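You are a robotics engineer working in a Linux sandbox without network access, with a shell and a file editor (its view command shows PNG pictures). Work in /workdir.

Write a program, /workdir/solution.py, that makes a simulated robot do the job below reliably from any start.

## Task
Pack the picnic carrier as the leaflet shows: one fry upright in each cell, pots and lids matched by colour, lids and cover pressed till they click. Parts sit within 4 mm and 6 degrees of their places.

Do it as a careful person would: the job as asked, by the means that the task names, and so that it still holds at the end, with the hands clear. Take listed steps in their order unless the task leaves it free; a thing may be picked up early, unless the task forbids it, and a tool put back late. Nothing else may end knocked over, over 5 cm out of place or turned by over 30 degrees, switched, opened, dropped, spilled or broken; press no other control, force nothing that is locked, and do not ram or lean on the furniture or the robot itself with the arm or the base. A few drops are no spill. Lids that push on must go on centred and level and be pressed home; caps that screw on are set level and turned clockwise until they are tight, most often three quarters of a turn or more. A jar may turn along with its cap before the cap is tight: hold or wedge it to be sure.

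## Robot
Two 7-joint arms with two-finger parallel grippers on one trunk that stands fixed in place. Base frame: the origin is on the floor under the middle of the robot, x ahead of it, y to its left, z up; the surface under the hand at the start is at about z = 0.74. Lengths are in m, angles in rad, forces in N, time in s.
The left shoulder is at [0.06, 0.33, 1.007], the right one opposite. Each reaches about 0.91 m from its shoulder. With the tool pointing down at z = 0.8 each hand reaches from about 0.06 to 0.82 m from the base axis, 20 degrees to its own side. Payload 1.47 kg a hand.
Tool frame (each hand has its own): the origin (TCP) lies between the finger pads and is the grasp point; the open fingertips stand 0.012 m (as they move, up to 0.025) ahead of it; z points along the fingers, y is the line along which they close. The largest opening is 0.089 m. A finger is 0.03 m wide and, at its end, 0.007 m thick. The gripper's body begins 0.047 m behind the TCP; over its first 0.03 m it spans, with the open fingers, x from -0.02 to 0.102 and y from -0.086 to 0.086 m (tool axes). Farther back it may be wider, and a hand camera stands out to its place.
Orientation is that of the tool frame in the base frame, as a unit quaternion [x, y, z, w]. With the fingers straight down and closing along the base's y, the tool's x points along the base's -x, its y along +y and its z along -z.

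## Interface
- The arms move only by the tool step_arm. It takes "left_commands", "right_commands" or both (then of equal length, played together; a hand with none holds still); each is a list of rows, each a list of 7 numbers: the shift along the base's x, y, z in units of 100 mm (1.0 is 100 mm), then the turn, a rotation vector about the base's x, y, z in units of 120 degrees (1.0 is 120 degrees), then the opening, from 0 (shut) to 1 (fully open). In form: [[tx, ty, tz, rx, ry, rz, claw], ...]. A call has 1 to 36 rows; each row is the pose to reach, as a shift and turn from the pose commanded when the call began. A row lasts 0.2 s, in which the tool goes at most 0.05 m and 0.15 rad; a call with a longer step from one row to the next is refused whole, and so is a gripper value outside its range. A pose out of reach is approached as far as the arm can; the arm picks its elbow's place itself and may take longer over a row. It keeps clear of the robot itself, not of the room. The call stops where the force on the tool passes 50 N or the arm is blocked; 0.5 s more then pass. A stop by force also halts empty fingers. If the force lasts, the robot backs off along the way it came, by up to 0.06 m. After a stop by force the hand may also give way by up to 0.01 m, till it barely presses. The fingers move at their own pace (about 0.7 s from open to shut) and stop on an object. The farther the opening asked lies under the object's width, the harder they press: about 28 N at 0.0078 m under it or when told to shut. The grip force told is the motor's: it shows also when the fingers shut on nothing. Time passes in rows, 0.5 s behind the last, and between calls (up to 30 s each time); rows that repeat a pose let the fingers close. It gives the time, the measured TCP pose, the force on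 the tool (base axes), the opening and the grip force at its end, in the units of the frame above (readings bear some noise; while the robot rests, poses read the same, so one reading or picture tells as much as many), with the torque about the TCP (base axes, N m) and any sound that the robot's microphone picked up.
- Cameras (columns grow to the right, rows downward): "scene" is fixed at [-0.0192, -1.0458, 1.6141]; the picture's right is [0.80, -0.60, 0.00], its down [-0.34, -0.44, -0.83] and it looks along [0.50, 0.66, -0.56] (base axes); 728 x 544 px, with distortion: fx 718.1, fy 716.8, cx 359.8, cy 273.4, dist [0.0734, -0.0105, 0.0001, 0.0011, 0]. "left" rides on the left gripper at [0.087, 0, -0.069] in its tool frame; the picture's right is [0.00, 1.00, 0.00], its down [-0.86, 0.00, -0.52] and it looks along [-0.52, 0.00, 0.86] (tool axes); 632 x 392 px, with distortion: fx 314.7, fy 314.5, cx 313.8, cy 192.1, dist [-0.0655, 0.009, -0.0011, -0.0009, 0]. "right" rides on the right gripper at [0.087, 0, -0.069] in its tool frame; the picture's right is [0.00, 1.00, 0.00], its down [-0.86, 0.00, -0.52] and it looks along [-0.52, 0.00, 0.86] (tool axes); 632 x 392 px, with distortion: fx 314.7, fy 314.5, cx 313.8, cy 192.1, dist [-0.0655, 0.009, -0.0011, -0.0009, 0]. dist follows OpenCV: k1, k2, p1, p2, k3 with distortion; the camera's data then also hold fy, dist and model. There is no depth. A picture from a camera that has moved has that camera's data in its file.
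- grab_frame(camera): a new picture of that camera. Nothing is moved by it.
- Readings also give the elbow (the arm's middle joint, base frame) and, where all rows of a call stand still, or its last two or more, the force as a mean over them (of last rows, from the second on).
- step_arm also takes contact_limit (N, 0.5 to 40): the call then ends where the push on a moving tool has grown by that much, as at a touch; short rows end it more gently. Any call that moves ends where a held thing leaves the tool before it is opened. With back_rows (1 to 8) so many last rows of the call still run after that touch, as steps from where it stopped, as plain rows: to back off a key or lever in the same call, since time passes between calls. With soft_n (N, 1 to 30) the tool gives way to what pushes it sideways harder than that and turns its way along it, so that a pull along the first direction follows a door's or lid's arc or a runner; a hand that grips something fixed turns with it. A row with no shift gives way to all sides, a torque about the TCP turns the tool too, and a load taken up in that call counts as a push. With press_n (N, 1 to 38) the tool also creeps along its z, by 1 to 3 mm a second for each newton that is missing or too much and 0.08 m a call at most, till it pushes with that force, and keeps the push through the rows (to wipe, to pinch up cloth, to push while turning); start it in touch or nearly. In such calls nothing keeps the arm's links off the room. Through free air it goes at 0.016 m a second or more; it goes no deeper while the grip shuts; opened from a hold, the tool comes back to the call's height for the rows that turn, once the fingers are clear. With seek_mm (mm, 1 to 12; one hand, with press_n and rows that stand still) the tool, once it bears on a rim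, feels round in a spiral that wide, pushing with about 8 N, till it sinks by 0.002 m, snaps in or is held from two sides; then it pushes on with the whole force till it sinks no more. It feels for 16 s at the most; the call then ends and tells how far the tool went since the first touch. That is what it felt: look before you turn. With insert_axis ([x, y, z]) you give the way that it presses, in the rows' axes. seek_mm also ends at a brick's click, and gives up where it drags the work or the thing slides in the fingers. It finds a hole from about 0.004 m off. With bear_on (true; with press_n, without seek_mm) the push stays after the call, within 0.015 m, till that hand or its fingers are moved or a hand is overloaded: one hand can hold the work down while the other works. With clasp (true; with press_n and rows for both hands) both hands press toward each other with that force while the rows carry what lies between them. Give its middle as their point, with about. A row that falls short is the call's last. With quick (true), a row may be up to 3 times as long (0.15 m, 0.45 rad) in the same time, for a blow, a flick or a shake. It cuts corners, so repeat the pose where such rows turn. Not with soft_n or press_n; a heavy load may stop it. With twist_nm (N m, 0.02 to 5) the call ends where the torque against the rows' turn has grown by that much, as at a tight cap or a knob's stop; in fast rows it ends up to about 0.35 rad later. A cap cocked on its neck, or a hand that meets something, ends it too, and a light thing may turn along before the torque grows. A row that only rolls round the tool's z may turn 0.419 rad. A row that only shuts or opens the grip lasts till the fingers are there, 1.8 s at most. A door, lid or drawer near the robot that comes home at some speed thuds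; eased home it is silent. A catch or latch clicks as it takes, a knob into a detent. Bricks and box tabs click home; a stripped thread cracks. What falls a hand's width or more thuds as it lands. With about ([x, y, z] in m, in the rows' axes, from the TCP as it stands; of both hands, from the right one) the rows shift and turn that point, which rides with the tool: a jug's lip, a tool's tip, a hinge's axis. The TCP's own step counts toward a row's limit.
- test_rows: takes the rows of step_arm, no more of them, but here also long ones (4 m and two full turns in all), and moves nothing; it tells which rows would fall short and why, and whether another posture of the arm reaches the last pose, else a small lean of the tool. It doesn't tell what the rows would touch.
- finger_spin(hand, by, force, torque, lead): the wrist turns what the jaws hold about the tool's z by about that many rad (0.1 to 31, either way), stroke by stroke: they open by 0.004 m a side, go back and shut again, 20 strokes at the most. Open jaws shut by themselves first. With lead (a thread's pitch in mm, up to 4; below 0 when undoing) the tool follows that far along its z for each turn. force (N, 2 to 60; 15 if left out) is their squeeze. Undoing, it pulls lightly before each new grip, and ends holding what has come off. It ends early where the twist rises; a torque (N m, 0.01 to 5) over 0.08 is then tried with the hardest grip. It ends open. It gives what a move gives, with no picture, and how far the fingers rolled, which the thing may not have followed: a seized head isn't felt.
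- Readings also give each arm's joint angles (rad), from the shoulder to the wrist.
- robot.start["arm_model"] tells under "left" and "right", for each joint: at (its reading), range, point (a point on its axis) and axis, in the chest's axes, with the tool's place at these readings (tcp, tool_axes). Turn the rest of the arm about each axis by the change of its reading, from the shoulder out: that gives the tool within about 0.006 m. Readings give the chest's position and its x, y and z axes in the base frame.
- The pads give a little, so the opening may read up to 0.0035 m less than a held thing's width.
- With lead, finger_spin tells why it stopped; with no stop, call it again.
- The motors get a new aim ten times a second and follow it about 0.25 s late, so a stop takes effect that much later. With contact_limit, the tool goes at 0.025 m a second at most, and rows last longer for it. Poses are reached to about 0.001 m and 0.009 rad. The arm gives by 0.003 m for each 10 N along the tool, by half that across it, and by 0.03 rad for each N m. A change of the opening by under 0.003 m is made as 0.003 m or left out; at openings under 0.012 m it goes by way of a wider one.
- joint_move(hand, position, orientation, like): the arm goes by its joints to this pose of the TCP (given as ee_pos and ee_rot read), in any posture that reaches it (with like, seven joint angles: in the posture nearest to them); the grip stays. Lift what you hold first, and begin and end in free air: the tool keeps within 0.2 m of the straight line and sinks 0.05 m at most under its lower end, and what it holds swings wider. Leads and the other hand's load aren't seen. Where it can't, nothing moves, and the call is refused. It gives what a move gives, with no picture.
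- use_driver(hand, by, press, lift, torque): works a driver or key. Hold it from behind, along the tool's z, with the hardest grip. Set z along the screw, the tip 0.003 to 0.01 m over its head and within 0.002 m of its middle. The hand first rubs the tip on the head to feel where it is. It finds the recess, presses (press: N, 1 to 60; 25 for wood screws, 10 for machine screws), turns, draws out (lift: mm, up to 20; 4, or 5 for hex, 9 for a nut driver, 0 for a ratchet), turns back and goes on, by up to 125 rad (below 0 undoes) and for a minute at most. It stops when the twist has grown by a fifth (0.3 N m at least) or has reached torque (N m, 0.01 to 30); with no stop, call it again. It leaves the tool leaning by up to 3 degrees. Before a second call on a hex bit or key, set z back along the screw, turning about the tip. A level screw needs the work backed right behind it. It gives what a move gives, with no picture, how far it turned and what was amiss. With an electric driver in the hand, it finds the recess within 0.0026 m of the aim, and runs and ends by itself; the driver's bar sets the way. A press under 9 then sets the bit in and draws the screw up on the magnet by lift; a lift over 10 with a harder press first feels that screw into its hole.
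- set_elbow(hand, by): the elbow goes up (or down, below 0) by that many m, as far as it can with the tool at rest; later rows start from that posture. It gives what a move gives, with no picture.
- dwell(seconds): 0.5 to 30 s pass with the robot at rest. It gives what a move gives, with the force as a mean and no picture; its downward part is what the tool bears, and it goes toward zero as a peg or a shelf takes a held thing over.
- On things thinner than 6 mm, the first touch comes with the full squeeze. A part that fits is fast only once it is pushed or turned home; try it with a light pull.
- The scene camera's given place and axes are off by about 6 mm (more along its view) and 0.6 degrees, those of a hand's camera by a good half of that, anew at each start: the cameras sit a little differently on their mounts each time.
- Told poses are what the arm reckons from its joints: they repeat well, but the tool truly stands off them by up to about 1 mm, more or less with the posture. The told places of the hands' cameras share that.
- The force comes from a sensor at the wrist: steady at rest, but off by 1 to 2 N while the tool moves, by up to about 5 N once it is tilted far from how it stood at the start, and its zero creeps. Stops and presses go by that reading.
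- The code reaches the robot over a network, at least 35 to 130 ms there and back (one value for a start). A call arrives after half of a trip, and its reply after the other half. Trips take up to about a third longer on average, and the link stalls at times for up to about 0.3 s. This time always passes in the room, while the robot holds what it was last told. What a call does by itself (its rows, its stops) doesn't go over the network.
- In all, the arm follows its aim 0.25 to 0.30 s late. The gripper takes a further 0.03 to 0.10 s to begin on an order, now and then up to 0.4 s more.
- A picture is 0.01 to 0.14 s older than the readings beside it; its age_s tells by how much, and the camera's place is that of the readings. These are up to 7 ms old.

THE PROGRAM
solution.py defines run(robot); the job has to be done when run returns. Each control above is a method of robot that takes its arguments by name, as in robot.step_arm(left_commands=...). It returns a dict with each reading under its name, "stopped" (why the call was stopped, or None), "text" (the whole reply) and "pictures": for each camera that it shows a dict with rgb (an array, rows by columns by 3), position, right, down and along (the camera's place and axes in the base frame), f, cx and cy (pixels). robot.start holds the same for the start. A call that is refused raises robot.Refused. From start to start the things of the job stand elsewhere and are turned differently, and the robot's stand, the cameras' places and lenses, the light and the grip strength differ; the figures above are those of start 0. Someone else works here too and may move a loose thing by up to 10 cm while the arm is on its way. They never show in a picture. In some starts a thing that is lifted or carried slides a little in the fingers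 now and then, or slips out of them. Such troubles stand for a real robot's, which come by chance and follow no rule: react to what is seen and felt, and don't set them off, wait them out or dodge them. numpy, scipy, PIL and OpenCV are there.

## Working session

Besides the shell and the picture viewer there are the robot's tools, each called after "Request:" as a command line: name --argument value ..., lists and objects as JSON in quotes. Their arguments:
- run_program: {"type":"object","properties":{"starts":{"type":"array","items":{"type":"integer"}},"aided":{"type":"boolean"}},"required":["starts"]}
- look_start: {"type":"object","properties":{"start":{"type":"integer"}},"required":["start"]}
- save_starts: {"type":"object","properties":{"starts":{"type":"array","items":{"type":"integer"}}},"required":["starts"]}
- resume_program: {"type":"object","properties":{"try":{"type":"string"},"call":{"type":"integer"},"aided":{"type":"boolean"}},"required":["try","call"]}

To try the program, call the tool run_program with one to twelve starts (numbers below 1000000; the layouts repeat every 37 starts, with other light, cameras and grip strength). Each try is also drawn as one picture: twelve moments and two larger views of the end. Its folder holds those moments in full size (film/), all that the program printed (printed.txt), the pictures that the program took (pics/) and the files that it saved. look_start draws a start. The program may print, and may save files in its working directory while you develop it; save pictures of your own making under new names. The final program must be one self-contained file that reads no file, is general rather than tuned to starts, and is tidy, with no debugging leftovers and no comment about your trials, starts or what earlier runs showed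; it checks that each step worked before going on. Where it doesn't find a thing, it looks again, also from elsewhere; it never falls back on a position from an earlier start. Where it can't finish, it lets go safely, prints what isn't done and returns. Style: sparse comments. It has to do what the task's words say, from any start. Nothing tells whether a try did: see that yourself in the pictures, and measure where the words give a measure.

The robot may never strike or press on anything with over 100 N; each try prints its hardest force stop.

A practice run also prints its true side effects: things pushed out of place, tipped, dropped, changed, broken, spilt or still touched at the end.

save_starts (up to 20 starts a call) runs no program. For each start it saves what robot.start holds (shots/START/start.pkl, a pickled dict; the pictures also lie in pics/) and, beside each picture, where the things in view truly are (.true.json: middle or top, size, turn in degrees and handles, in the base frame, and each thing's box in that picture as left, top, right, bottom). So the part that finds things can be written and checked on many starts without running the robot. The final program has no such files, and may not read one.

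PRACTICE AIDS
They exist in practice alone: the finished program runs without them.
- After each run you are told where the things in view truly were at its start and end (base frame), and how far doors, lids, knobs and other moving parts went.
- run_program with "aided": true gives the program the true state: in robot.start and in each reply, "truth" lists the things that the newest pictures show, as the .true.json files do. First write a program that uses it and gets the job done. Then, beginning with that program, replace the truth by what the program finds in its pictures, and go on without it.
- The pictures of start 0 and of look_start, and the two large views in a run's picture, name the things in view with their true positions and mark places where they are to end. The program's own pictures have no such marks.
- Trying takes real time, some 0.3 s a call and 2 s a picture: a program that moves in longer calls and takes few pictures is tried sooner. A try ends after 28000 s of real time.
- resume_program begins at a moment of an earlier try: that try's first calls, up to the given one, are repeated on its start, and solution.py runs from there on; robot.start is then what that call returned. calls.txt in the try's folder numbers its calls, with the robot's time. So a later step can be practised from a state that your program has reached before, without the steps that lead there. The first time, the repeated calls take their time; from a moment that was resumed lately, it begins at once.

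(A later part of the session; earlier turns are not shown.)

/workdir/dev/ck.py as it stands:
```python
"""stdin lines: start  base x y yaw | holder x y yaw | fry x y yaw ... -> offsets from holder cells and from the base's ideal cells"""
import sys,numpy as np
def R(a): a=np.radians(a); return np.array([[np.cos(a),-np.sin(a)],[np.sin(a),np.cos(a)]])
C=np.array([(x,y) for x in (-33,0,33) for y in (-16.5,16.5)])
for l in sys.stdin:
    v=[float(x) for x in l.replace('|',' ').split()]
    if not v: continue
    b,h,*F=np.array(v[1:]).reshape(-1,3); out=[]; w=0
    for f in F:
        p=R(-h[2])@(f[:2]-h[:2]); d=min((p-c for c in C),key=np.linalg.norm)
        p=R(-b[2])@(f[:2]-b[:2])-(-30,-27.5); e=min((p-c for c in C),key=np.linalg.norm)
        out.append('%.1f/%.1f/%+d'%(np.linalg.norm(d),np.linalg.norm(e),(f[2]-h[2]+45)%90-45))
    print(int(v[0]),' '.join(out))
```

View /workdir/tmp/o.png

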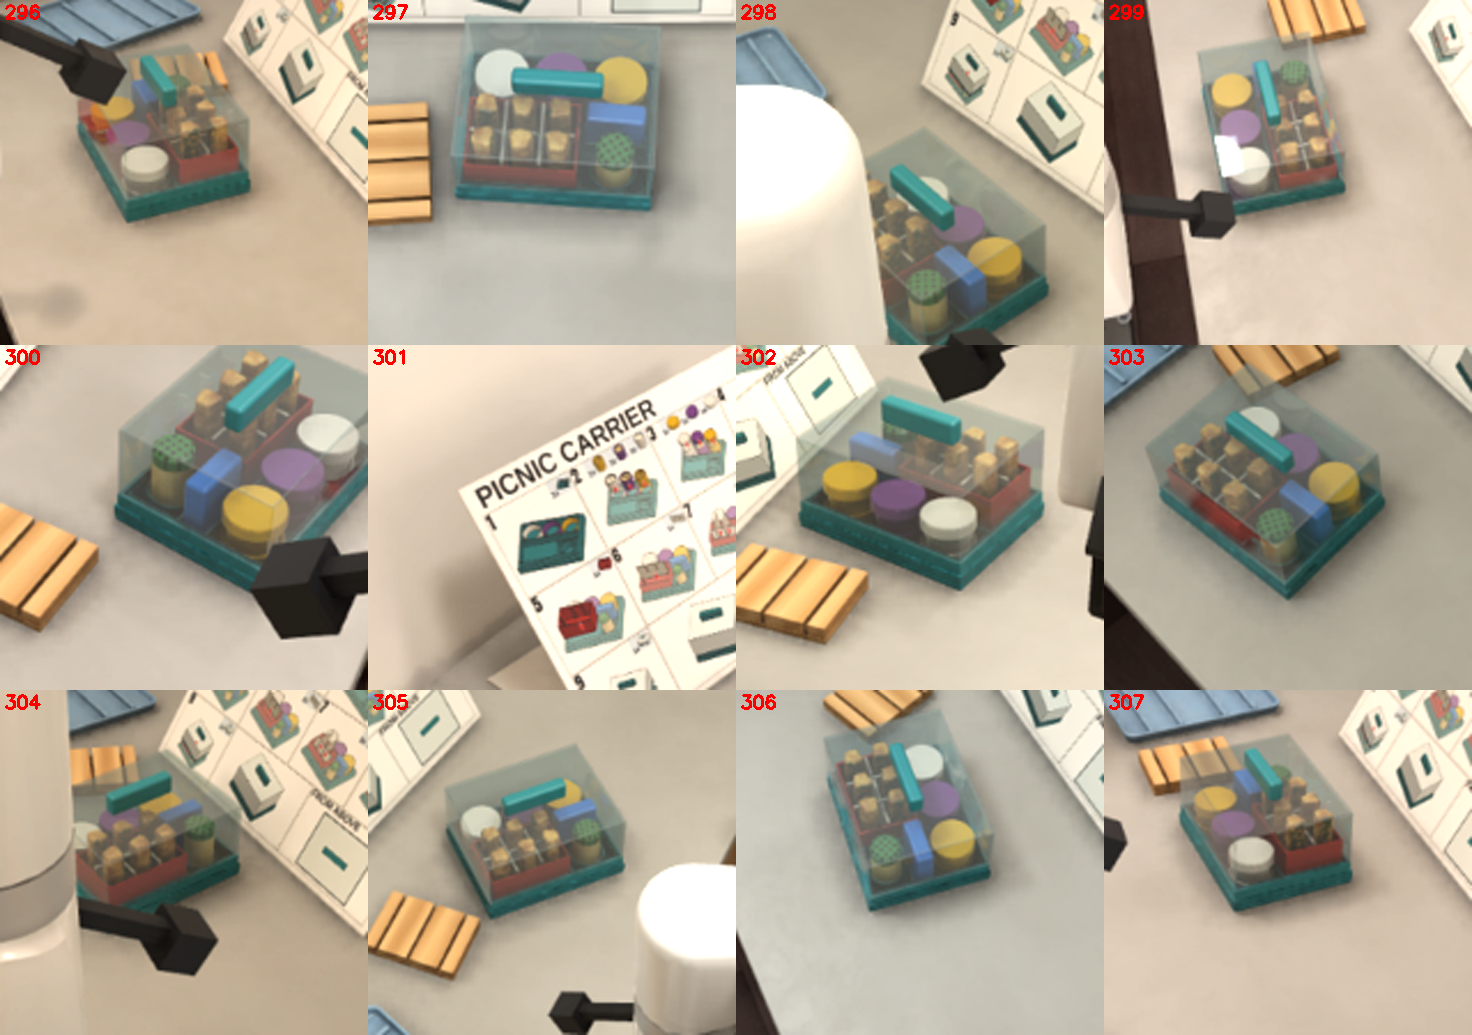

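View /workdir/runs/049_start301/film.png

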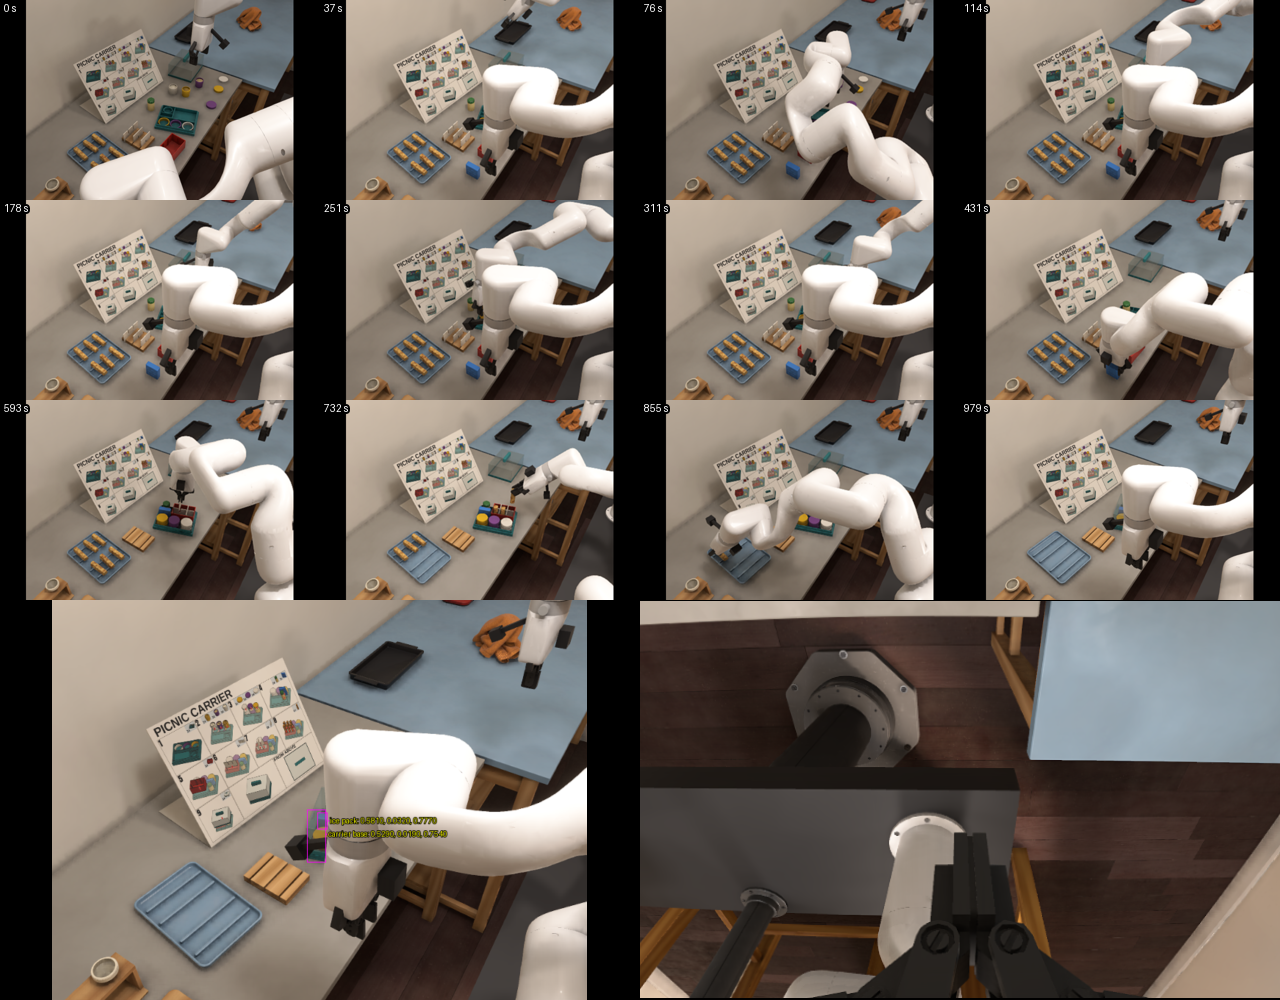

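Request:
run_program --starts '[314,315,316,317,318,319,320,321,322,323,324,325]'

```text
start 314: the program ran to its end; ended at 1190 s after 682 calls; force stops 0; side effects: none; picture: runs/050_start314/film.png
truly, at the start (base frame, m): carrier base middle [0.733, -0.097, 0.754], turned 161.0 degrees; mayonnaise pot middle [0.728, -0.336, 0.761], turned 10.0 degrees; horseradish pot middle [0.579, -0.514, 0.761], turned -106.0 degrees; mustard pot middle [0.665, -0.248, 0.761], turned -74.0 degrees; ice pack middle [0.528, 0.075, 0.771], turned 123.0 degrees; parmesan shaker middle [0.546, -0.149, 0.773], turned -78.0 degrees; fry holder middle [0.534, -0.048, 0.765], turned -101.0 degrees; long divider middle [0.775, 0.12, 0.771], turned -71.0 degrees; short divider middle [0.737, 0.106, 0.771], turned -71.0 degrees; short divider middle [0.699, 0.093, 0.771], turned -71.0 degrees; zucchini fry middle [0.618, 0.324, 0.762], turned -88.0 degrees; zucchini fry middle [0.618, 0.282, 0.762], turned -95.0 degrees; zucchini fry middle [0.617, 0.232, 0.762], turned -89.0 degrees; zucchini fry middle [0.726, 0.326, 0.762], turned -93.0 degrees; zucchini fry middle [0.725, 0.276, 0.762], turned -87.0 degrees; zucchini fry middle [0.725, 0.232, 0.762], turned -91.0 degrees
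truly, at the end (base frame, m): carrier base middle [0.596, -0.034, 0.754], turned 161.0 degrees; mayonnaise pot middle [0.637, -0.087, 0.767], turned -25.0 degrees; horseradish pot middle [0.585, -0.069, 0.767], turned -124.0 degrees; mustard pot middle [0.533, -0.051, 0.767], turned -63.0 degrees; ice pack middle [0.548, -0.014, 0.777], turned 160.0 degrees; parmesan shaker middle [0.56, 0.023, 0.779], turned -69.0 degrees; fry holder middle [0.634, -0.019, 0.771], turned -19.0 degrees; long divider middle [0.635, -0.02, 0.775], turned -19.0 degrees; short divider middle [0.619, -0.014, 0.775], turned -109.0 degrees; short divider middle [0.65, -0.024, 0.775], turned -109.0 degrees; zucchini fry middle [0.608, 0.007, 0.788], turned -18.0 degrees; zucchini fry middle [0.64, -0.001, 0.788], turned -108.0 degrees; zucchini fry middle [0.628, -0.034, 0.788], turned 161.0 degrees; zucchini fry middle [0.598, -0.022, 0.788], turned 161.0 degrees; zucchini fry middle [0.671, -0.014, 0.788], turned -17.0 degrees; zucchini fry middle [0.659, -0.044, 0.788], turned -20.0 degrees
the carrier is packed

start 315: the program ran to its end; ended at 1022 s after 552 calls; force stops 0; side effects: none; picture: runs/050_start315/film.png
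truly, at the start (base frame, m): carrier base middle [0.595, -0.06, 0.754], turned -90.0 degrees; mayonnaise pot middle [0.665, -0.235, 0.761], turned -115.0 degrees; horseradish pot middle [0.525, -0.403, 0.761], turned -115.0 degrees; mustard pot middle [0.571, -0.241, 0.761], turned -25.0 degrees; ice pack middle [0.536, 0.227, 0.771], turned -43.0 degrees; parmesan shaker middle [0.734, -0.039, 0.773], turned 125.0 degrees; fry holder middle [0.448, 0.052, 0.765], turned 76.0 degrees; long divider middle [0.661, 0.098, 0.771], turned -88.0 degrees; short divider middle [0.621, 0.097, 0.771], turned -88.0 degrees; short divider middle [0.581, 0.095, 0.771], turned -88.0 degrees; zucchini fry middle [0.677, 0.331, 0.762], turned -92.0 degrees; zucchini fry middle [0.674, 0.289, 0.762], turned -99.0 degrees; zucchini fry middle [0.669, 0.24, 0.762], turned -93.0 degrees; zucchini fry middle [0.785, 0.325, 0.762], turned -97.0 degrees; zucchini fry middle [0.781, 0.275, 0.762], turned -91.0 degrees; zucchini fry middle [0.777, 0.232, 0.762], turned -95.0 degrees
truly, at the end (base frame, m): carrier base middle [0.603, -0.055, 0.754], turned -90.0 degrees; mayonnaise pot middle [0.641, 0.0, 0.767], turned -100.0 degrees; mustard pot middle [0.641, -0.11, 0.767], turned -10.0 degrees; ice pack middle [0.6, -0.109, 0.777], turned -90.0 degrees; parmesan shaker middle [0.563, -0.108, 0.779], turned 125.0 degrees; fry holder middle [0.576, -0.026, 0.771], turned -90.0 degrees; long divider middle [0.576, -0.026, 0.775], turned -90.0 degrees; short divider middle [0.576, -0.01, 0.775], turned 0.0 degrees; short divider middle [0.576, -0.042, 0.775], turned 0.0 degrees; zucchini fry middle [0.56, -0.025, 0.788], turned -1.0 degrees; zucchini fry middle [0.592, 0.009,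 0.788], turned 0.0 degrees; zucchini fry middle [0.593, -0.025, 0.788], turned -1.0 degrees; zucchini fry middle [0.56, -0.059, 0.788], turned 89.0 degrees; zucchini fry middle [0.56, 0.009, 0.788], turned -180.0 degrees; zucchini fry middle [0.592, -0.057, 0.788], turned 0.0 degrees; white pot lid middle [0.641, 0.0, 0.786], turned -18.0 degrees
the carrier is packed

start 316: the program ran to its end; ended at 996 s after 528 calls; force stops 0; side effects: none; picture: runs/050_start316/film.png
truly, at the start (base frame, m): carrier base middle [0.636, 0.055, 0.754], turned -94.0 degrees; mayonnaise pot middle [0.541, -0.212, 0.761], turned -120.0 degrees; horseradish pot middle [0.589, -0.334, 0.761], turned -157.0 degrees; mustard pot middle [0.76, -0.095, 0.761], turned -169.0 degrees; ice pack middle [0.497, 0.362, 0.771], turned -110.0 degrees; parmesan shaker middle [0.776, 0.033, 0.773], turned -30.0 degrees; fry holder middle [0.509, 0.228, 0.765], turned 67.0 degrees; long divider middle [0.749, 0.222, 0.771], turned -82.0 degrees; short divider middle [0.709, 0.216, 0.771], turned -82.0 degrees; short divider middle [0.67, 0.21, 0.771], turned -82.0 degrees; zucchini fry middle [0.664, 0.432, 0.762], turned -88.0 degrees; zucchini fry middle [0.663, 0.391, 0.762], turned -95.0 degrees; zucchini fry middle [0.662, 0.341, 0.762], turned -89.0 degrees; zucchini fry middle [0.772, 0.434, 0.762], turned -93.0 degrees; zucchini fry middle [0.771, 0.384, 0.762], turned -87.0 degrees; zucchini fry middle [0.77, 0.34, 0.762], turned -91.0 degrees
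truly, at the end (base frame, m): carrier base middle [0.645, 0.055, 0.754], turned -94.0 degrees; mayonnaise pot middle [0.686, 0.107, 0.767], turned 161.0 degrees; horseradish pot middle [0.682, 0.052, 0.767], turned -102.0 degrees; mustard pot middle [0.677, -0.003, 0.767], turned -159.0 degrees; ice pack middle [0.637, 0.001, 0.777], turned -94.0 degrees; parmesan shaker middle [0.6, 0.005, 0.779], turned -34.0 degrees; fry holder middle [0.62, 0.086, 0.771], turned -93.0 degrees; long divider middle [0.62, 0.086, 0.775], turned -93.0 degrees; short divider middle [0.621, 0.103, 0.775], turned -4.0 degrees; short divider middle [0.619, 0.07, 0.775], turned -3.0 degrees; zucchini fry middle [0.601, 0.055, 0.788], turned 175.0 degrees; zucchini fry middle [0.638, 0.118, 0.788], turned -3.0 degrees; zucchini fry middle [0.603, 0.088, 0.788], turned 176.0 degrees; zucchini fry middle [0.634, 0.053, 0.788], turned 176.0 degrees; zucchini fry middle [0.636, 0.087, 0.788], turned 177.0 degrees; zucchini fry middle [0.606, 0.12, 0.788], turned -3.0 degrees
the carrier is packed

start 317: the program ran to its end; ended at 977 s after 555 calls; force stops 0; side effects: none; picture: runs/050_start317/film.png
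truly, at the start (base frame, m): carrier base middle [0.654, -0.04, 0.754], turned 93.0 degrees; mayonnaise pot middle [0.567, -0.188, 0.761], turned 28.0 degrees; horseradish pot middle [0.539, -0.276, 0.761], turned -30.0 degrees; mustard pot middle [0.525, 0.031, 0.761], turned -14.0 degrees; ice pack middle [0.497, 0.289, 0.771], turned 167.0 degrees; parmesan shaker middle [0.634, 0.091, 0.773], turned -90.0 degrees; fry holder middle [0.476, 0.199, 0.765], turned -7.0 degrees; long divider middle [0.663, 0.22, 0.771], turned -73.0 degrees; short divider middle [0.625, 0.208, 0.771], turned -73.0 degrees; short divider middle [0.586, 0.196, 0.771], turned -73.0 degrees; zucchini fry middle [0.632, 0.468, 0.762], turned -83.0 degrees; zucchini fry middle [0.635, 0.427, 0.762], turned -90.0 degrees; zucchini fry middle [0.639, 0.377, 0.762], turned -84.0 degrees; zucchini fry middle [0.74, 0.479, 0.762], turned -88.0 degrees; zucchini fry middle [0.743, 0.429, 0.762], turned -82.0 degrees; zucchini fry middle [0.746, 0.385, 0.762], turned -86.0 degrees
truly, at the end (base frame, m): carrier base middle [0.611, 0.023, 0.754], turned 92.0 degrees; mayonnaise pot middle [0.576, -0.034, 0.767], turned 30.0 degrees; ice pack middle [0.611, 0.076, 0.777], turned -87.0 degrees; parmesan shaker middle [0.65, 0.078, 0.779], turned -119.0 degrees; fry holder middle [0.64, -0.006, 0.771], turned 92.0 degrees; long divider middle [0.64, -0.006, 0.775], turned -88.0 degrees; short divider middle [0.64, 0.011, 0.775], turned 2.0 degrees; short divider middle [0.641, -0.022, 0.775], turned 2.0 degrees; zucchini fry middle [0.657, -0.007, 0.788], turned 3.0 degrees; zucchini fry middle [0.655, 0.029, 0.788], turned 2.0 degrees; zucchini fry middle [0.622, 0.024, 0.788], turned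 1.0 degrees; zucchini fry middle [0.624, -0.007, 0.788], turned 2.0 degrees; zucchini fry middle [0.658, -0.039, 0.788], turned 3.0 degrees; zucchini fry middle [0.625, -0.038, 0.788], turned 2.0 degrees; white pot lid middle [0.576, -0.034, 0.786], turned 172.0 degrees; purple pot lid middle [0.574, 0.021, 0.787], turned -30.0 degrees
the carrier is packed

start 318: the program ran to its end; ended at 1189 s after 652 calls; force stops 0; side effects: none; picture: runs/050_start318/film.png
truly, at the start (base frame, m): carrier base middle [0.57, 0.005, 0.754], turned 2.0 degrees; mayonnaise pot middle [0.626, -0.243, 0.761], turned 55.0 degrees; horseradish pot middle [0.594, -0.396, 0.761], turned 106.0 degrees; mustard pot middle [0.656, -0.124, 0.761], turned -79.0 degrees; ice pack middle [0.466, 0.373, 0.771], turned 118.0 degrees; parmesan shaker middle [0.789, -0.086, 0.773], turned 172.0 degrees; fry holder middle [0.551, 0.224, 0.765], turned -99.0 degrees; long divider middle [0.711, 0.217, 0.771], turned -85.0 degrees; short divider middle [0.671, 0.214, 0.771], turned -85.0 degrees; short divider middle [0.631, 0.21, 0.771], turned -85.0 degrees; zucchini fry middle [0.611, 0.479, 0.762], turned -109.0 degrees; zucchini fry middle [0.596, 0.44, 0.762], turned -116.0 degrees; zucchini fry middle [0.577, 0.394, 0.762], turned -110.0 degrees; zucchini fry middle [0.713, 0.442, 0.762], turned -114.0 degrees; zucchini fry middle [0.694, 0.395, 0.762], turned -108.0 degrees; zucchini fry middle [0.678, 0.355, 0.762], turned -112.0 degrees
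truly, at the end (base frame, m): carrier base middle [0.576, 0.01, 0.754], turned 2.0 degrees; mayonnaise pot middle [0.519, 0.044, 0.767], turned 87.0 degrees; horseradish pot middle [0.574, 0.046, 0.767], turned 166.0 degrees; mustard pot middle [0.63, 0.049, 0.767], turned -167.0 degrees; ice pack middle [0.629, 0.007, 0.777], turned 1.0 degrees; parmesan shaker middle [0.632, -0.029, 0.779], turned -177.0 degrees; fry holder middle [0.546, -0.02, 0.771], turned 2.0 degrees; long divider middle [0.547, -0.02, 0.775], turned -178.0 degrees; short divider middle [0.563, -0.02, 0.775], turned -88.0 degrees; short divider middle [0.53, -0.021, 0.775], turned -88.0 degrees; zucchini fry middle [0.512, -0.003, 0.788], turned -89.0 degrees; zucchini fry middle [0.547, -0.036, 0.788], turned -89.0 degrees; zucchini fry middle [0.546, -0.004, 0.788], turned -179.0 degrees; zucchini fry middle [0.513, -0.036, 0.788], turned 91.0 degrees; zucchini fry middle [0.579, -0.002, 0.788], turned 92.0 degrees; zucchini fry middle [0.58, -0.035, 0.788], turned -178.0 degrees
the carrier is packed

start 319: the program ran to its end; ended at 1051 s after 599 calls; force stops 0; side effects: none; picture: runs/050_start319/film.png
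truly, at the start (base frame, m): carrier base middle [0.709, -0.048, 0.754], turned -90.0 degrees; mayonnaise pot middle [0.786, -0.191, 0.761], turned -88.0 degrees; horseradish pot middle [0.739, -0.362, 0.761], turned -166.0 degrees; mustard pot middle [0.611, -0.23, 0.761], turned 2.0 degrees; ice pack middle [0.571, 0.257, 0.771], turned 66.0 degrees; parmesan shaker middle [0.535, -0.051, 0.773], turned 10.0 degrees; fry holder middle [0.554, 0.094, 0.765], turned -65.0 degrees; long divider middle [0.747, 0.134, 0.771], turned -97.0 degrees; short divider middle [0.707, 0.139, 0.771], turned -97.0 degrees; short divider middle [0.667, 0.144, 0.771], turned -97.0 degrees; zucchini fry middle [0.675, 0.334, 0.762], turned -81.0 degrees; zucchini fry middle [0.679, 0.293, 0.762], turned -88.0 degrees; zucchini fry middle [0.684, 0.243, 0.762], turned -82.0 degrees; zucchini fry middle [0.782, 0.348, 0.762], turned -86.0 degrees; zucchini fry middle [0.787, 0.298, 0.762], turned -80.0 degrees; zucchini fry middle [0.791, 0.255, 0.762], turned -84.0 degrees
truly, at the end (base frame, m): carrier base middle [0.673, -0.028, 0.754], turned -90.0 degrees; mayonnaise pot middle [0.71, 0.027, 0.767], turned -102.0 degrees; horseradish pot middle [0.71, -0.028, 0.767], turned -122.0 degrees; mustard pot middle [0.71, -0.083, 0.767], turned 15.0 degrees; ice pack middle [0.669, -0.082, 0.777], turned 90.0 degrees; parmesan shaker middle [0.633, -0.081, 0.779], turned -6.0 degrees; fry holder middle [0.645, 0.003, 0.771], turned -90.0 degrees; long divider middle [0.645, 0.003, 0.775], turned -89.0 degrees; short divider middle [0.645, 0.019, 0.775], turned 1.0 degrees; short divider middle [0.645, -0.014, 0.775], turned -179.0 degrees; zucchini fry middle [0.662, 0.004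, 0.788], turned 0.0 degrees; zucchini fry middle [0.661, 0.038, 0.788], turned 0.0 degrees; zucchini fry middle [0.661, -0.029, 0.788], turned 178.0 degrees; zucchini fry middle [0.628, 0.002, 0.788], turned 90.0 degrees; zucchini fry middle [0.627, -0.031, 0.788], turned 1.0 degrees; zucchini fry middle [0.629, 0.034, 0.788], turned 1.0 degrees
the carrier is packed

start 320: the program ran to its end; ended at 1035 s after 571 calls; force stops 0; side effects: none; picture: runs/050_start320/film.png
truly, at the start (base frame, m): carrier base middle [0.683, -0.033, 0.754], turned -105.0 degrees; mayonnaise pot middle [0.609, -0.245, 0.761], turned 80.0 degrees; horseradish pot middle [0.594, -0.317, 0.761], turned 23.0 degrees; mustard pot middle [0.522, -0.087, 0.761], turned -59.0 degrees; ice pack middle [0.555, 0.094, 0.771], turned -82.0 degrees; parmesan shaker middle [0.474, -0.012, 0.773], turned 73.0 degrees; fry holder middle [0.572, 0.215, 0.765], turned 177.0 degrees; long divider middle [0.772, 0.185, 0.771], turned -97.0 degrees; short divider middle [0.732, 0.19, 0.771], turned -97.0 degrees; short divider middle [0.693, 0.194, 0.771], turned -97.0 degrees; zucchini fry middle [0.588, 0.419, 0.762], turned -80.0 degrees; zucchini fry middle [0.593, 0.378, 0.762], turned -87.0 degrees; zucchini fry middle [0.6, 0.328, 0.762], turned -81.0 degrees; zucchini fry middle [0.694, 0.436, 0.762], turned -85.0 degrees; zucchini fry middle [0.701, 0.387, 0.762], turned -79.0 degrees; zucchini fry middle [0.707, 0.344, 0.762], turned -83.0 degrees
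truly, at the end (base frame, m): carrier base middle [0.692, -0.031, 0.754], turned -105.0 degrees; horseradish pot middle [0.728, -0.04, 0.767], turned 53.0 degrees; mustard pot middle [0.714, -0.093, 0.767], turned -59.0 degrees; ice pack middle [0.676, -0.082, 0.777], turned -105.0 degrees; parmesan shaker middle [0.64, -0.072, 0.779], turned 58.0 degrees; fry holder middle [0.674, 0.004, 0.771], turned 75.0 degrees; long divider middle [0.674, 0.004, 0.775], turned -105.0 degrees; short divider middle [0.678, 0.02, 0.775], turned -15.0 degrees; short divider middle [0.669, -0.011, 0.775], turned 165.0 degrees; zucchini fry middle [0.659, 0.009, 0.788], turned -104.0 degrees; zucchini fry middle [0.667, 0.042, 0.788], turned -15.0 degrees; zucchini fry middle [0.649, -0.023, 0.788], turned 165.0 degrees; zucchini fry middle [0.699, 0.031, 0.788], turned -15.0 degrees; zucchini fry middle [0.689, 0.001, 0.788], turned -14.0 degrees; zucchini fry middle [0.681, -0.031, 0.788], turned -14.0 degrees; white pot lid middle [0.743, 0.013, 0.787], turned 142.0 degrees
the carrier is packed

start 321: the program ran to its end; ended at 1009 s after 543 calls; force stops 0; side effects: none; picture: runs/050_start321/film.png
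truly, at the start (base frame, m): carrier base middle [0.517, -0.104, 0.754], turned -33.0 degrees; mayonnaise pot middle [0.641, -0.304, 0.761], turned -67.0 degrees; horseradish pot middle [0.604, -0.452, 0.761], turned 109.0 degrees; mustard pot middle [0.552, -0.293, 0.761], turned 114.0 degrees; ice pack middle [0.467, 0.192, 0.771], turned -169.0 degrees; parmesan shaker middle [0.675, -0.115, 0.773], turned -154.0 degrees; fry holder middle [0.492, 0.08, 0.765], turned -90.0 degrees; long divider middle [0.648, 0.082, 0.771], turned -92.0 degrees; short divider middle [0.608, 0.083, 0.771], turned -92.0 degrees; short divider middle [0.568, 0.084, 0.771], turned -92.0 degrees; zucchini fry middle [0.631, 0.326, 0.762], turned -104.0 degrees; zucchini fry middle [0.619, 0.287, 0.762], turned -111.0 degrees; zucchini fry middle [0.604, 0.239, 0.762], turned -105.0 degrees; zucchini fry middle [0.735, 0.298, 0.762], turned -109.0 degrees; zucchini fry middle [0.72, 0.25, 0.762], turned -103.0 degrees; zucchini fry middle [0.707, 0.208, 0.762], turned -107.0 degrees
truly, at the end (base frame, m): carrier base middle [0.524, -0.1, 0.754], turned -33.0 degrees; mustard pot middle [0.591, -0.099, 0.767], turned 125.0 degrees; ice pack middle [0.569, -0.133, 0.777], turned 147.0 degrees; parmesan shaker middle [0.547, -0.164, 0.779], turned -158.0 degrees; fry holder middle [0.485, -0.107, 0.771], turned 147.0 degrees; long divider middle [0.486, -0.107, 0.775], turned 147.0 degrees; short divider middle [0.5, -0.116, 0.775], turned -123.0 degrees; short divider middle [0.472, -0.098, 0.775], turned -123.0 degrees; zucchini fry middle [0.449, -0.103, 0.788], turned 148.0 degrees; zucchini fry middle [0.494, -0.092, 0.788], turned -33.0 degrees; zucchini fry middle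 [0.476, -0.121, 0.788], turned 147.0 degrees; zucchini fry middle [0.467, -0.074, 0.788], turned -34.0 degrees; zucchini fry middle [0.521, -0.112, 0.788], turned -32.0 degrees; zucchini fry middle [0.505, -0.138, 0.788], turned 147.0 degrees; white pot lid middle [0.499, -0.039, 0.786], turned -115.0 degrees; purple pot lid middle [0.544, -0.07, 0.786], turned -75.0 degrees
the carrier is packed

start 322: the program ran to its end; ended at 975 s after 541 calls; force stops 0; side effects: none; picture: runs/050_start322/film.png
truly, at the start (base frame, m): carrier base middle [0.575, 0.031, 0.754], turned -99.0 degrees; mayonnaise pot middle [0.593, -0.211, 0.761], turned -63.0 degrees; horseradish pot middle [0.635, -0.314, 0.761], turned -75.0 degrees; mustard pot middle [0.588, -0.134, 0.761], turned 112.0 degrees; ice pack middle [0.433, 0.313, 0.771], turned -101.0 degrees; parmesan shaker middle [0.711, -0.005, 0.773], turned 170.0 degrees; fry holder middle [0.518, 0.21, 0.765], turned -1.0 degrees; long divider middle [0.703, 0.21, 0.771], turned -100.0 degrees; short divider middle [0.664, 0.217, 0.771], turned -100.0 degrees; short divider middle [0.625, 0.224, 0.771], turned -100.0 degrees; zucchini fry middle [0.543, 0.436, 0.762], turned -92.0 degrees; zucchini fry middle [0.539, 0.394, 0.762], turned -99.0 degrees; zucchini fry middle [0.535, 0.345, 0.762], turned -93.0 degrees; zucchini fry middle [0.65, 0.43, 0.762], turned -97.0 degrees; zucchini fry middle [0.646, 0.38, 0.762], turned -91.0 degrees; zucchini fry middle [0.643, 0.337, 0.762], turned -95.0 degrees
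truly, at the end (base frame, m): carrier base middle [0.584, 0.039, 0.754], turned -99.0 degrees; mayonnaise pot middle [0.629, 0.088, 0.767], turned -42.0 degrees; mustard pot middle [0.612, -0.021, 0.767], turned 117.0 degrees; ice pack middle [0.572, -0.013, 0.777], turned -99.0 degrees; parmesan shaker middle [0.535, -0.007, 0.779], turned 176.0 degrees; fry holder middle [0.562, 0.074, 0.771], turned -99.0 degrees; long divider middle [0.562, 0.074, 0.775], turned -99.0 degrees; short divider middle [0.565, 0.09, 0.775], turned -9.0 degrees; short divider middle [0.56, 0.058, 0.775], turned 171.0 degrees; zucchini fry middle [0.54, 0.043, 0.788], turned 82.0 degrees; zucchini fry middle [0.545, 0.076, 0.788], turned -99.0 degrees; zucchini fry middle [0.576, 0.07, 0.788], turned -98.0 degrees; zucchini fry middle [0.549, 0.108, 0.788], turned -10.0 degrees; zucchini fry middle [0.573, 0.04, 0.788], turned 171.0 degrees; zucchini fry middle [0.583, 0.105, 0.788], turned -9.0 degrees; white pot lid middle [0.629, 0.088, 0.787], turned 165.0 degrees
the carrier is packed

start 323: the program ran to its end; ended at 1226 s after 672 calls; force stops 0; side effects: none; picture: runs/050_start323/film.png
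truly, at the start (base frame, m): carrier base middle [0.645, 0.09, 0.754], turned -90.0 degrees; mayonnaise pot middle [0.59, -0.16, 0.761], turned -90.0 degrees; horseradish pot middle [0.678, -0.207, 0.761], turned -178.0 degrees; mustard pot middle [0.71, -0.135, 0.761], turned -24.0 degrees; ice pack middle [0.513, 0.261, 0.771], turned -63.0 degrees; parmesan shaker middle [0.778, 0.056, 0.773], turned -30.0 degrees; fry holder middle [0.497, 0.047, 0.765], turned -21.0 degrees; long divider middle [0.695, 0.252, 0.771], turned -119.0 degrees; short divider middle [0.66, 0.272, 0.771], turned -119.0 degrees; short divider middle [0.626, 0.291, 0.771], turned -119.0 degrees; zucchini fry middle [0.679, 0.497, 0.762], turned -93.0 degrees; zucchini fry middle [0.675, 0.456, 0.762], turned -100.0 degrees; zucchini fry middle [0.67, 0.406, 0.762], turned -94.0 degrees; zucchini fry middle [0.787, 0.49, 0.762], turned -98.0 degrees; zucchini fry middle [0.782, 0.44, 0.762], turned -92.0 degrees; zucchini fry middle [0.777, 0.397, 0.762], turned -96.0 degrees
truly, at the end (base frame, m): carrier base middle [0.586, 0.148, 0.754], turned -96.0 degrees; mayonnaise pot middle [0.629, 0.198, 0.767], turned -5.0 degrees; horseradish pot middle [0.623, 0.144, 0.767], turned -153.0 degrees; mustard pot middle [0.618, 0.089, 0.767], turned -19.0 degrees; ice pack middle [0.578, 0.095, 0.777], turned -97.0 degrees; parmesan shaker middle [0.54, 0.098, 0.779], turned -33.0 degrees; fry holder middle [0.561, 0.182, 0.771], turned -96.0 degrees; long divider middle [0.561, 0.182, 0.775], turned -96.0 degrees; short divider middle [0.563, 0.198, 0.775], turned -6.0 degrees; short divider middle [0.559, 0.165, 0.775], turned 174.0 degrees; zucchini fry middle [0.581, 0.214, 0.788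], turned -5.0 degrees; zucchini fry middle [0.541, 0.149, 0.788], turned 174.0 degrees; zucchini fry middle [0.578, 0.183, 0.789], turned 174.0 degrees; zucchini fry middle [0.572, 0.15, 0.789], turned -176.0 degrees; zucchini fry middle [0.547, 0.218, 0.788], turned 174.0 degrees; zucchini fry middle [0.544, 0.183, 0.788], turned 175.0 degrees
the fry is not where it was
the carrier is packed

start 324: the program ran to its end; ended at 1150 s after 657 calls; force stops 0; side effects: none; picture: runs/050_start324/film.png
truly, at the start (base frame, m): carrier base middle [0.669, -0.141, 0.754], turned 4.0 degrees; mayonnaise pot middle [0.608, -0.327, 0.761], turned -84.0 degrees; horseradish pot middle [0.646, -0.494, 0.761], turned -161.0 degrees; mustard pot middle [0.686, -0.302, 0.761], turned -148.0 degrees; ice pack middle [0.525, 0.242, 0.771], turned -99.0 degrees; parmesan shaker middle [0.619, -0.393, 0.773], turned 17.0 degrees; fry holder middle [0.567, 0.074, 0.765], turned -105.0 degrees; long divider middle [0.753, 0.038, 0.771], turned -82.0 degrees; short divider middle [0.714, 0.032, 0.771], turned -82.0 degrees; short divider middle [0.674, 0.026, 0.771], turned -82.0 degrees; zucchini fry middle [0.644, 0.29, 0.762], turned -68.0 degrees; zucchini fry middle [0.657, 0.251, 0.762], turned -75.0 degrees; zucchini fry middle [0.673, 0.204, 0.762], turned -69.0 degrees; zucchini fry middle [0.745, 0.328, 0.762], turned -73.0 degrees; zucchini fry middle [0.761, 0.281, 0.762], turned -67.0 degrees; zucchini fry middle [0.775, 0.24, 0.762], turned -71.0 degrees
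truly, at the end (base frame, m): carrier base middle [0.538, -0.138, 0.754], turned 4.0 degrees; mustard pot middle [0.591, -0.098, 0.767], turned -130.0 degrees; ice pack middle [0.592, -0.138, 0.777], turned 4.0 degrees; parmesan shaker middle [0.595, -0.175, 0.779], turned 36.0 degrees; fry holder middle [0.51, -0.168, 0.771], turned -176.0 degrees; long divider middle [0.51, -0.168, 0.775], turned 4.0 degrees; short divider middle [0.526, -0.167, 0.775], turned -86.0 degrees; short divider middle [0.494, -0.169, 0.775], turned -86.0 degrees; zucchini fry middle [0.508, -0.151, 0.788], turned -86.0 degrees; zucchini fry middle [0.51, -0.184, 0.788], turned -87.0 degrees; zucchini fry middle [0.544, -0.182, 0.788], turned -177.0 degrees; zucchini fry middle [0.476, -0.154, 0.788], turned 3.0 degrees; zucchini fry middle [0.541, -0.148, 0.788], turned 3.0 degrees; zucchini fry middle [0.477, -0.186, 0.788], turned 92.0 degrees; white pot lid middle [0.481, -0.104, 0.786], turned -158.0 degrees; purple pot lid middle [0.536, -0.101, 0.786], turned -65.0 degrees
the carrier is packed

start 325: the program ran to its end; ended at 999 s after 570 calls; force stops 0; side effects: none; picture: runs/050_start325/film.png
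truly, at the start (base frame, m): carrier base middle [0.579, -0.084, 0.754], turned 80.0 degrees; mayonnaise pot middle [0.652, -0.328, 0.761], turned 46.0 degrees; horseradish pot middle [0.587, -0.422, 0.761], turned -107.0 degrees; mustard pot middle [0.72, -0.207, 0.761], turned -97.0 degrees; ice pack middle [0.52, 0.236, 0.771], turned -82.0 degrees; parmesan shaker middle [0.515, -0.51, 0.773], turned -4.0 degrees; fry holder middle [0.502, 0.123, 0.765], turned -85.0 degrees; long divider middle [0.692, 0.092, 0.771], turned -83.0 degrees; short divider middle [0.653, 0.087, 0.771], turned -83.0 degrees; short divider middle [0.613, 0.083, 0.771], turned -83.0 degrees; zucchini fry middle [0.631, 0.303, 0.762], turned -69.0 degrees; zucchini fry middle [0.643, 0.264, 0.762], turned -76.0 degrees; zucchini fry middle [0.658, 0.216, 0.762], turned -70.0 degrees; zucchini fry middle [0.732, 0.339, 0.762], turned -74.0 degrees; zucchini fry middle [0.748, 0.292, 0.762], turned -68.0 degrees; zucchini fry middle [0.761, 0.251, 0.762], turned -72.0 degrees
truly, at the end (base frame, m): carrier base middle [0.551, -0.065, 0.754], turned 80.0 degrees; horseradish pot middle [0.514, -0.059, 0.767], turned -71.0 degrees; mustard pot middle [0.524, -0.005, 0.767], turned -77.0 degrees; ice pack middle [0.564, -0.014, 0.777], turned -100.0 degrees; parmesan shaker middle [0.601, -0.019, 0.779], turned 46.0 degrees; fry holder middle [0.573, -0.1, 0.771], turned -100.0 degrees; long divider middle [0.574, -0.101, 0.775], turned -100.0 degrees; short divider middle [0.576, -0.084, 0.775], turned -10.0 degrees; short divider middle [0.571, -0.117, 0.775], turned -10.0 degrees; zucchini fry middle [0.59, -0.101, 0.788], turned -10.0 degrees; zucchini fry middle [0.596,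 -0.068, 0.788], turned -10.0 degrees; zucchini fry middle [0.582, -0.136, 0.788], turned 170.0 degrees; zucchini fry middle [0.562, -0.065, 0.788], turned -10.0 degrees; zucchini fry middle [0.558, -0.098, 0.788], turned -10.0 degrees; zucchini fry middle [0.551, -0.13, 0.788], turned -9.0 degrees; white pot lid middle [0.505, -0.113, 0.786], turned -67.0 degrees
the carrier is packed
```

```bash
cd /workdir && python dev/ck.py <<'E'
314 596 -34 161 634 -19 -19 608 7 -18 640 -1 -108 628 -34 161 598 -22 161 671 -14 -17 659 -44 -20
315 603 -55 -90 576 -26 -90 560 -25 -1 592 9 0 593 -25 -1 560 -59 89 560 9 -180 592 -57 0
316 645 55 -94 620 86 -93 601 55 175 638 118 -3 603 88 176 634 53 176 636 87 177 606 120 -3
317 611 23 92 640 -6 92 657 -7 3 655 29 2 622 24 1 624 -7 2 658 -39 3 625 -38 2
318 576 10 2 546 -20 2 512 -3 -89 547 -36 -89 546 -4 -179 513 -36 91 579 -2 92 580 -35 -178
319 673 -28 -90 645 3 -90 662 4 0 661 38 0 661 -29 178 628 2 90 627 -31 1 629 34 1
320 692 -31 -105 674 4 75 659 9 -104 667 42 -15 649 -23 165 699 31 -15 689 1 -14 681 -31 -14
321 524 -100 -33 485 -107 147 449 -103 148 494 -92 -33 476 -121 147 467 -74 -34 521 -112 -32 505 -138 147
322 584 39 -99 562 74 -99 540 43 82 545 76 -99 576 70 -98 549 108 -10 573 40 171 583 105 -9
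323 586 148 -96 561 182 -96 581 214 -5 541 149 174 578 183 174 572 150 -176 547 218 174 544 183 175
324 538 -138 4 510 -168 -176 508 -151 -86 510 -184 -87 544 -182 -177 476 -154 3 541 -148 3 477 -186 92
325 551 -65 80 573 -100 -100 590 -101 -10 596 -68 -10 582 -136 170 562 -65 -10 558 -98 -10 551 -130 -9
E
ls runs/050_start323/pics/*.png | wc -l; ls runs/050_start323/pics/*.png | tail -60 | xargs -n1 basename | tr '\n' ' '; cat runs/050_start323/printed.txt; sed -n '/^def fry_end/,$p' src/20_vision.py
```

```text
314 0.4/1.7/+1 2.5/1.8/+1 0.9/0.6/+0 1.9/1.4/+0 0.4/1.6/+2 1.6/0.2/-1
315 1.1/1.0/-1 2.1/1.0/+0 1.1/1.0/-1 0.5/1.4/-1 2.1/1.4/+0 2.1/1.0/+0
316 1.4/0.1/-2 0.2/0.7/+0 1.3/0.2/-1 1.1/0.3/-1 1.9/1.3/+0 0.8/1.0/+0
317 1.7/1.8/+1 1.5/1.5/+0 2.4/2.4/-1 0.6/1.0/+0 0.7/1.0/+1 1.6/1.8/+0
318 1.7/1.4/-1 0.6/1.1/-1 0.8/2.0/-1 1.7/1.6/-1 0.7/1.2/+0 0.6/1.3/+0
319 1.1/2.0/+0 2.1/3.2/+0 1.1/2.2/-2 1.1/1.0/+0 1.8/2.0/+1 2.1/1.0/+1
320 1.2/1.8/+1 1.9/1.4/+0 0.8/0.6/+0 0.8/2.2/+0 1.6/0.2/+1 1.2/0.4/+1
321 0.7/1.8/+1 1.2/1.5/+0 0.2/1.2/+0 1.4/2.0/-1 1.1/1.2/+1 1.5/2.5/+0
322 1.1/0.1/+1 0.9/0.5/+0 2.7/1.9/+1 2.2/1.4/-1 1.2/2.3/+0 1.1/2.1/+0
323 0.9/2.3/+1 1.9/1.1/+0 2.8/4.0/+0 3.2/4.7/+10 1.8/3.3/+0 0.9/1.5/+1
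324 1.0/0.8/+0 1.2/1.1/-1 0.2/0.3/-1 0.2/0.6/-1 1.5/1.1/-1 1.4/1.3/-2
325 2.0/1.5/+0 2.6/2.0/+0 1.6/1.9/+0 0.6/1.1/+0 1.5/2.1/+0 0.4/1.1/+1
123
369_left.png 372_left.png 382_left.png 388_left.png 392_left.png 395_left.png 405_left.png 415_left.png 420_left.png 423_left.png 432_left.png 443_left.png 447_left.png 457_left.png 471_left.png 474_left.png 477_left.png 482_left.png 485_left.png 488_left.png 492_left.png 500_right.png 503_right.png 506_right.png 513_left.png 523_left.png 530_left.png 536_left.png 544_left.png 551_left.png 553_left.png 557_left.png 567_left.png 574_left.png 580_left.png 590_left.png 593_left.png 601_left.png 605_left.png 615_left.png 618_left.png 625_left.png 632_left.png 642_left.png 645_left.png 651_left.png 659_left.png 669_left.png 672_left.png 678_left.png 681_left.png 684_left.png 688_left.png 691_left.png 694_left.png 697_left.png 704_right.png 712_right.png 717_right.png 728_right.png the fry is not where it was
the carrier is packed
def fry_end(view, T):
    """The pose of a fry's end near T, seen from straight above, and how far its outline is off that of a fry."""
    _, green, blue = cv2.split(cv2.GaussianBlur(view.rgb, (0, 0), 0.8) / view.arm.grey)
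    bearings, yaws = np.arange(0, 360, 5), np.arange(0, 360, 0.5)
    rays = np.c_[np.cos(np.radians(bearings)), np.sin(np.radians(bearings)), 0 * bearings]
    for _ in range(6):
        uv = view.project(apply(T, rays[:, None] * np.arange(0.125, 18, 0.25)[:, None])).astype(np.float32)
        yellow = cv2.remap(green - blue, uv, None, cv2.INTER_LINEAR)
        inside = ramp(yellow / max(np.percentile(yellow[:, :24], 70), 0.15), 0.3, 0.7)
        radii = np.minimum.accumulate(inside, 1).sum(1) / 4
        T = T @ pose(*1.6 * (radii[:, None] * rays).mean(0))
    expected = np.interp(bearings - yaws[:, None], np.arange(0, 360, 10), FRY_END, period=360)
    misfit = np.sqrt(((radii - expected) ** 2).mean(1))
    return T @ pose(yaw=yaws[misfit.argmin()]) @ pose(x=-0.3), misfit.min()


def table_grey(views):
    middle = lattice(np.arange(480, 760, 5), np.arange(-300, 400, 5), [TABLE])
    pixels = np.vstack([v.lookup(v.rgb, v.project(middle[v.visible(middle, [])])) for v in views]).astype(np.float32)
    plain = (pixels.min(1) > 50) & (pixels.max(1) < 1.5 * pixels.min(1)) & (pixels[:, 0] > 0.85 * pixels[:, 2])
    return np.median(pixels[plain], 0)


def calibrate(arm, views, T):
    """Find how the camera sits on its mount from several views of the base near T; returns the base's pose."""
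    T = BASE.resting(BASE.levelled(T), TABLE)
    own = [fit(BASE, T, [v], [], freedom((10, 10, 7), (0, 0, 3)))[0] for v in views]
    spread, play, total = freedom((20, 20, 0), (0, 0, 5)), freedom(10, 1.2), np.zeros(12)
    for _ in range(4):
        rows, offsets, weights, centre = [], [], [], apply(T, BASE.centre)
        for view, at in zip(views, own):
            for t in traces(BASE, at, [view], [], 0):
                offset, weight = t.peaks()
                common = apply(T @ inv(at), t.points)
                offsets.append(offset - ((common - t.points) * t.gain).sum(1))
                weights.append(weight)
                rows.append(np.c_[t.jacobian(centre) @ spread,
                                  -t.jacobian(view.T[:3, 3]) @ np.kron(np.eye(2), view.T[:3, :3]) @ play])
        if not rows:
            break
        step = solve(np.vstack(rows), np.hstack(offsets), np.hstack(weights), total)
        total += step
        T = twisted(T, spread @ step[:6], centre)
        arm.camera = twisted(arm.camera, np.kron(np.eye(2), arm.camera[:3, :3]) @ play @ step[6:], arm.camera[:3, 3])
        own = [T] * len(views)
    return T
```

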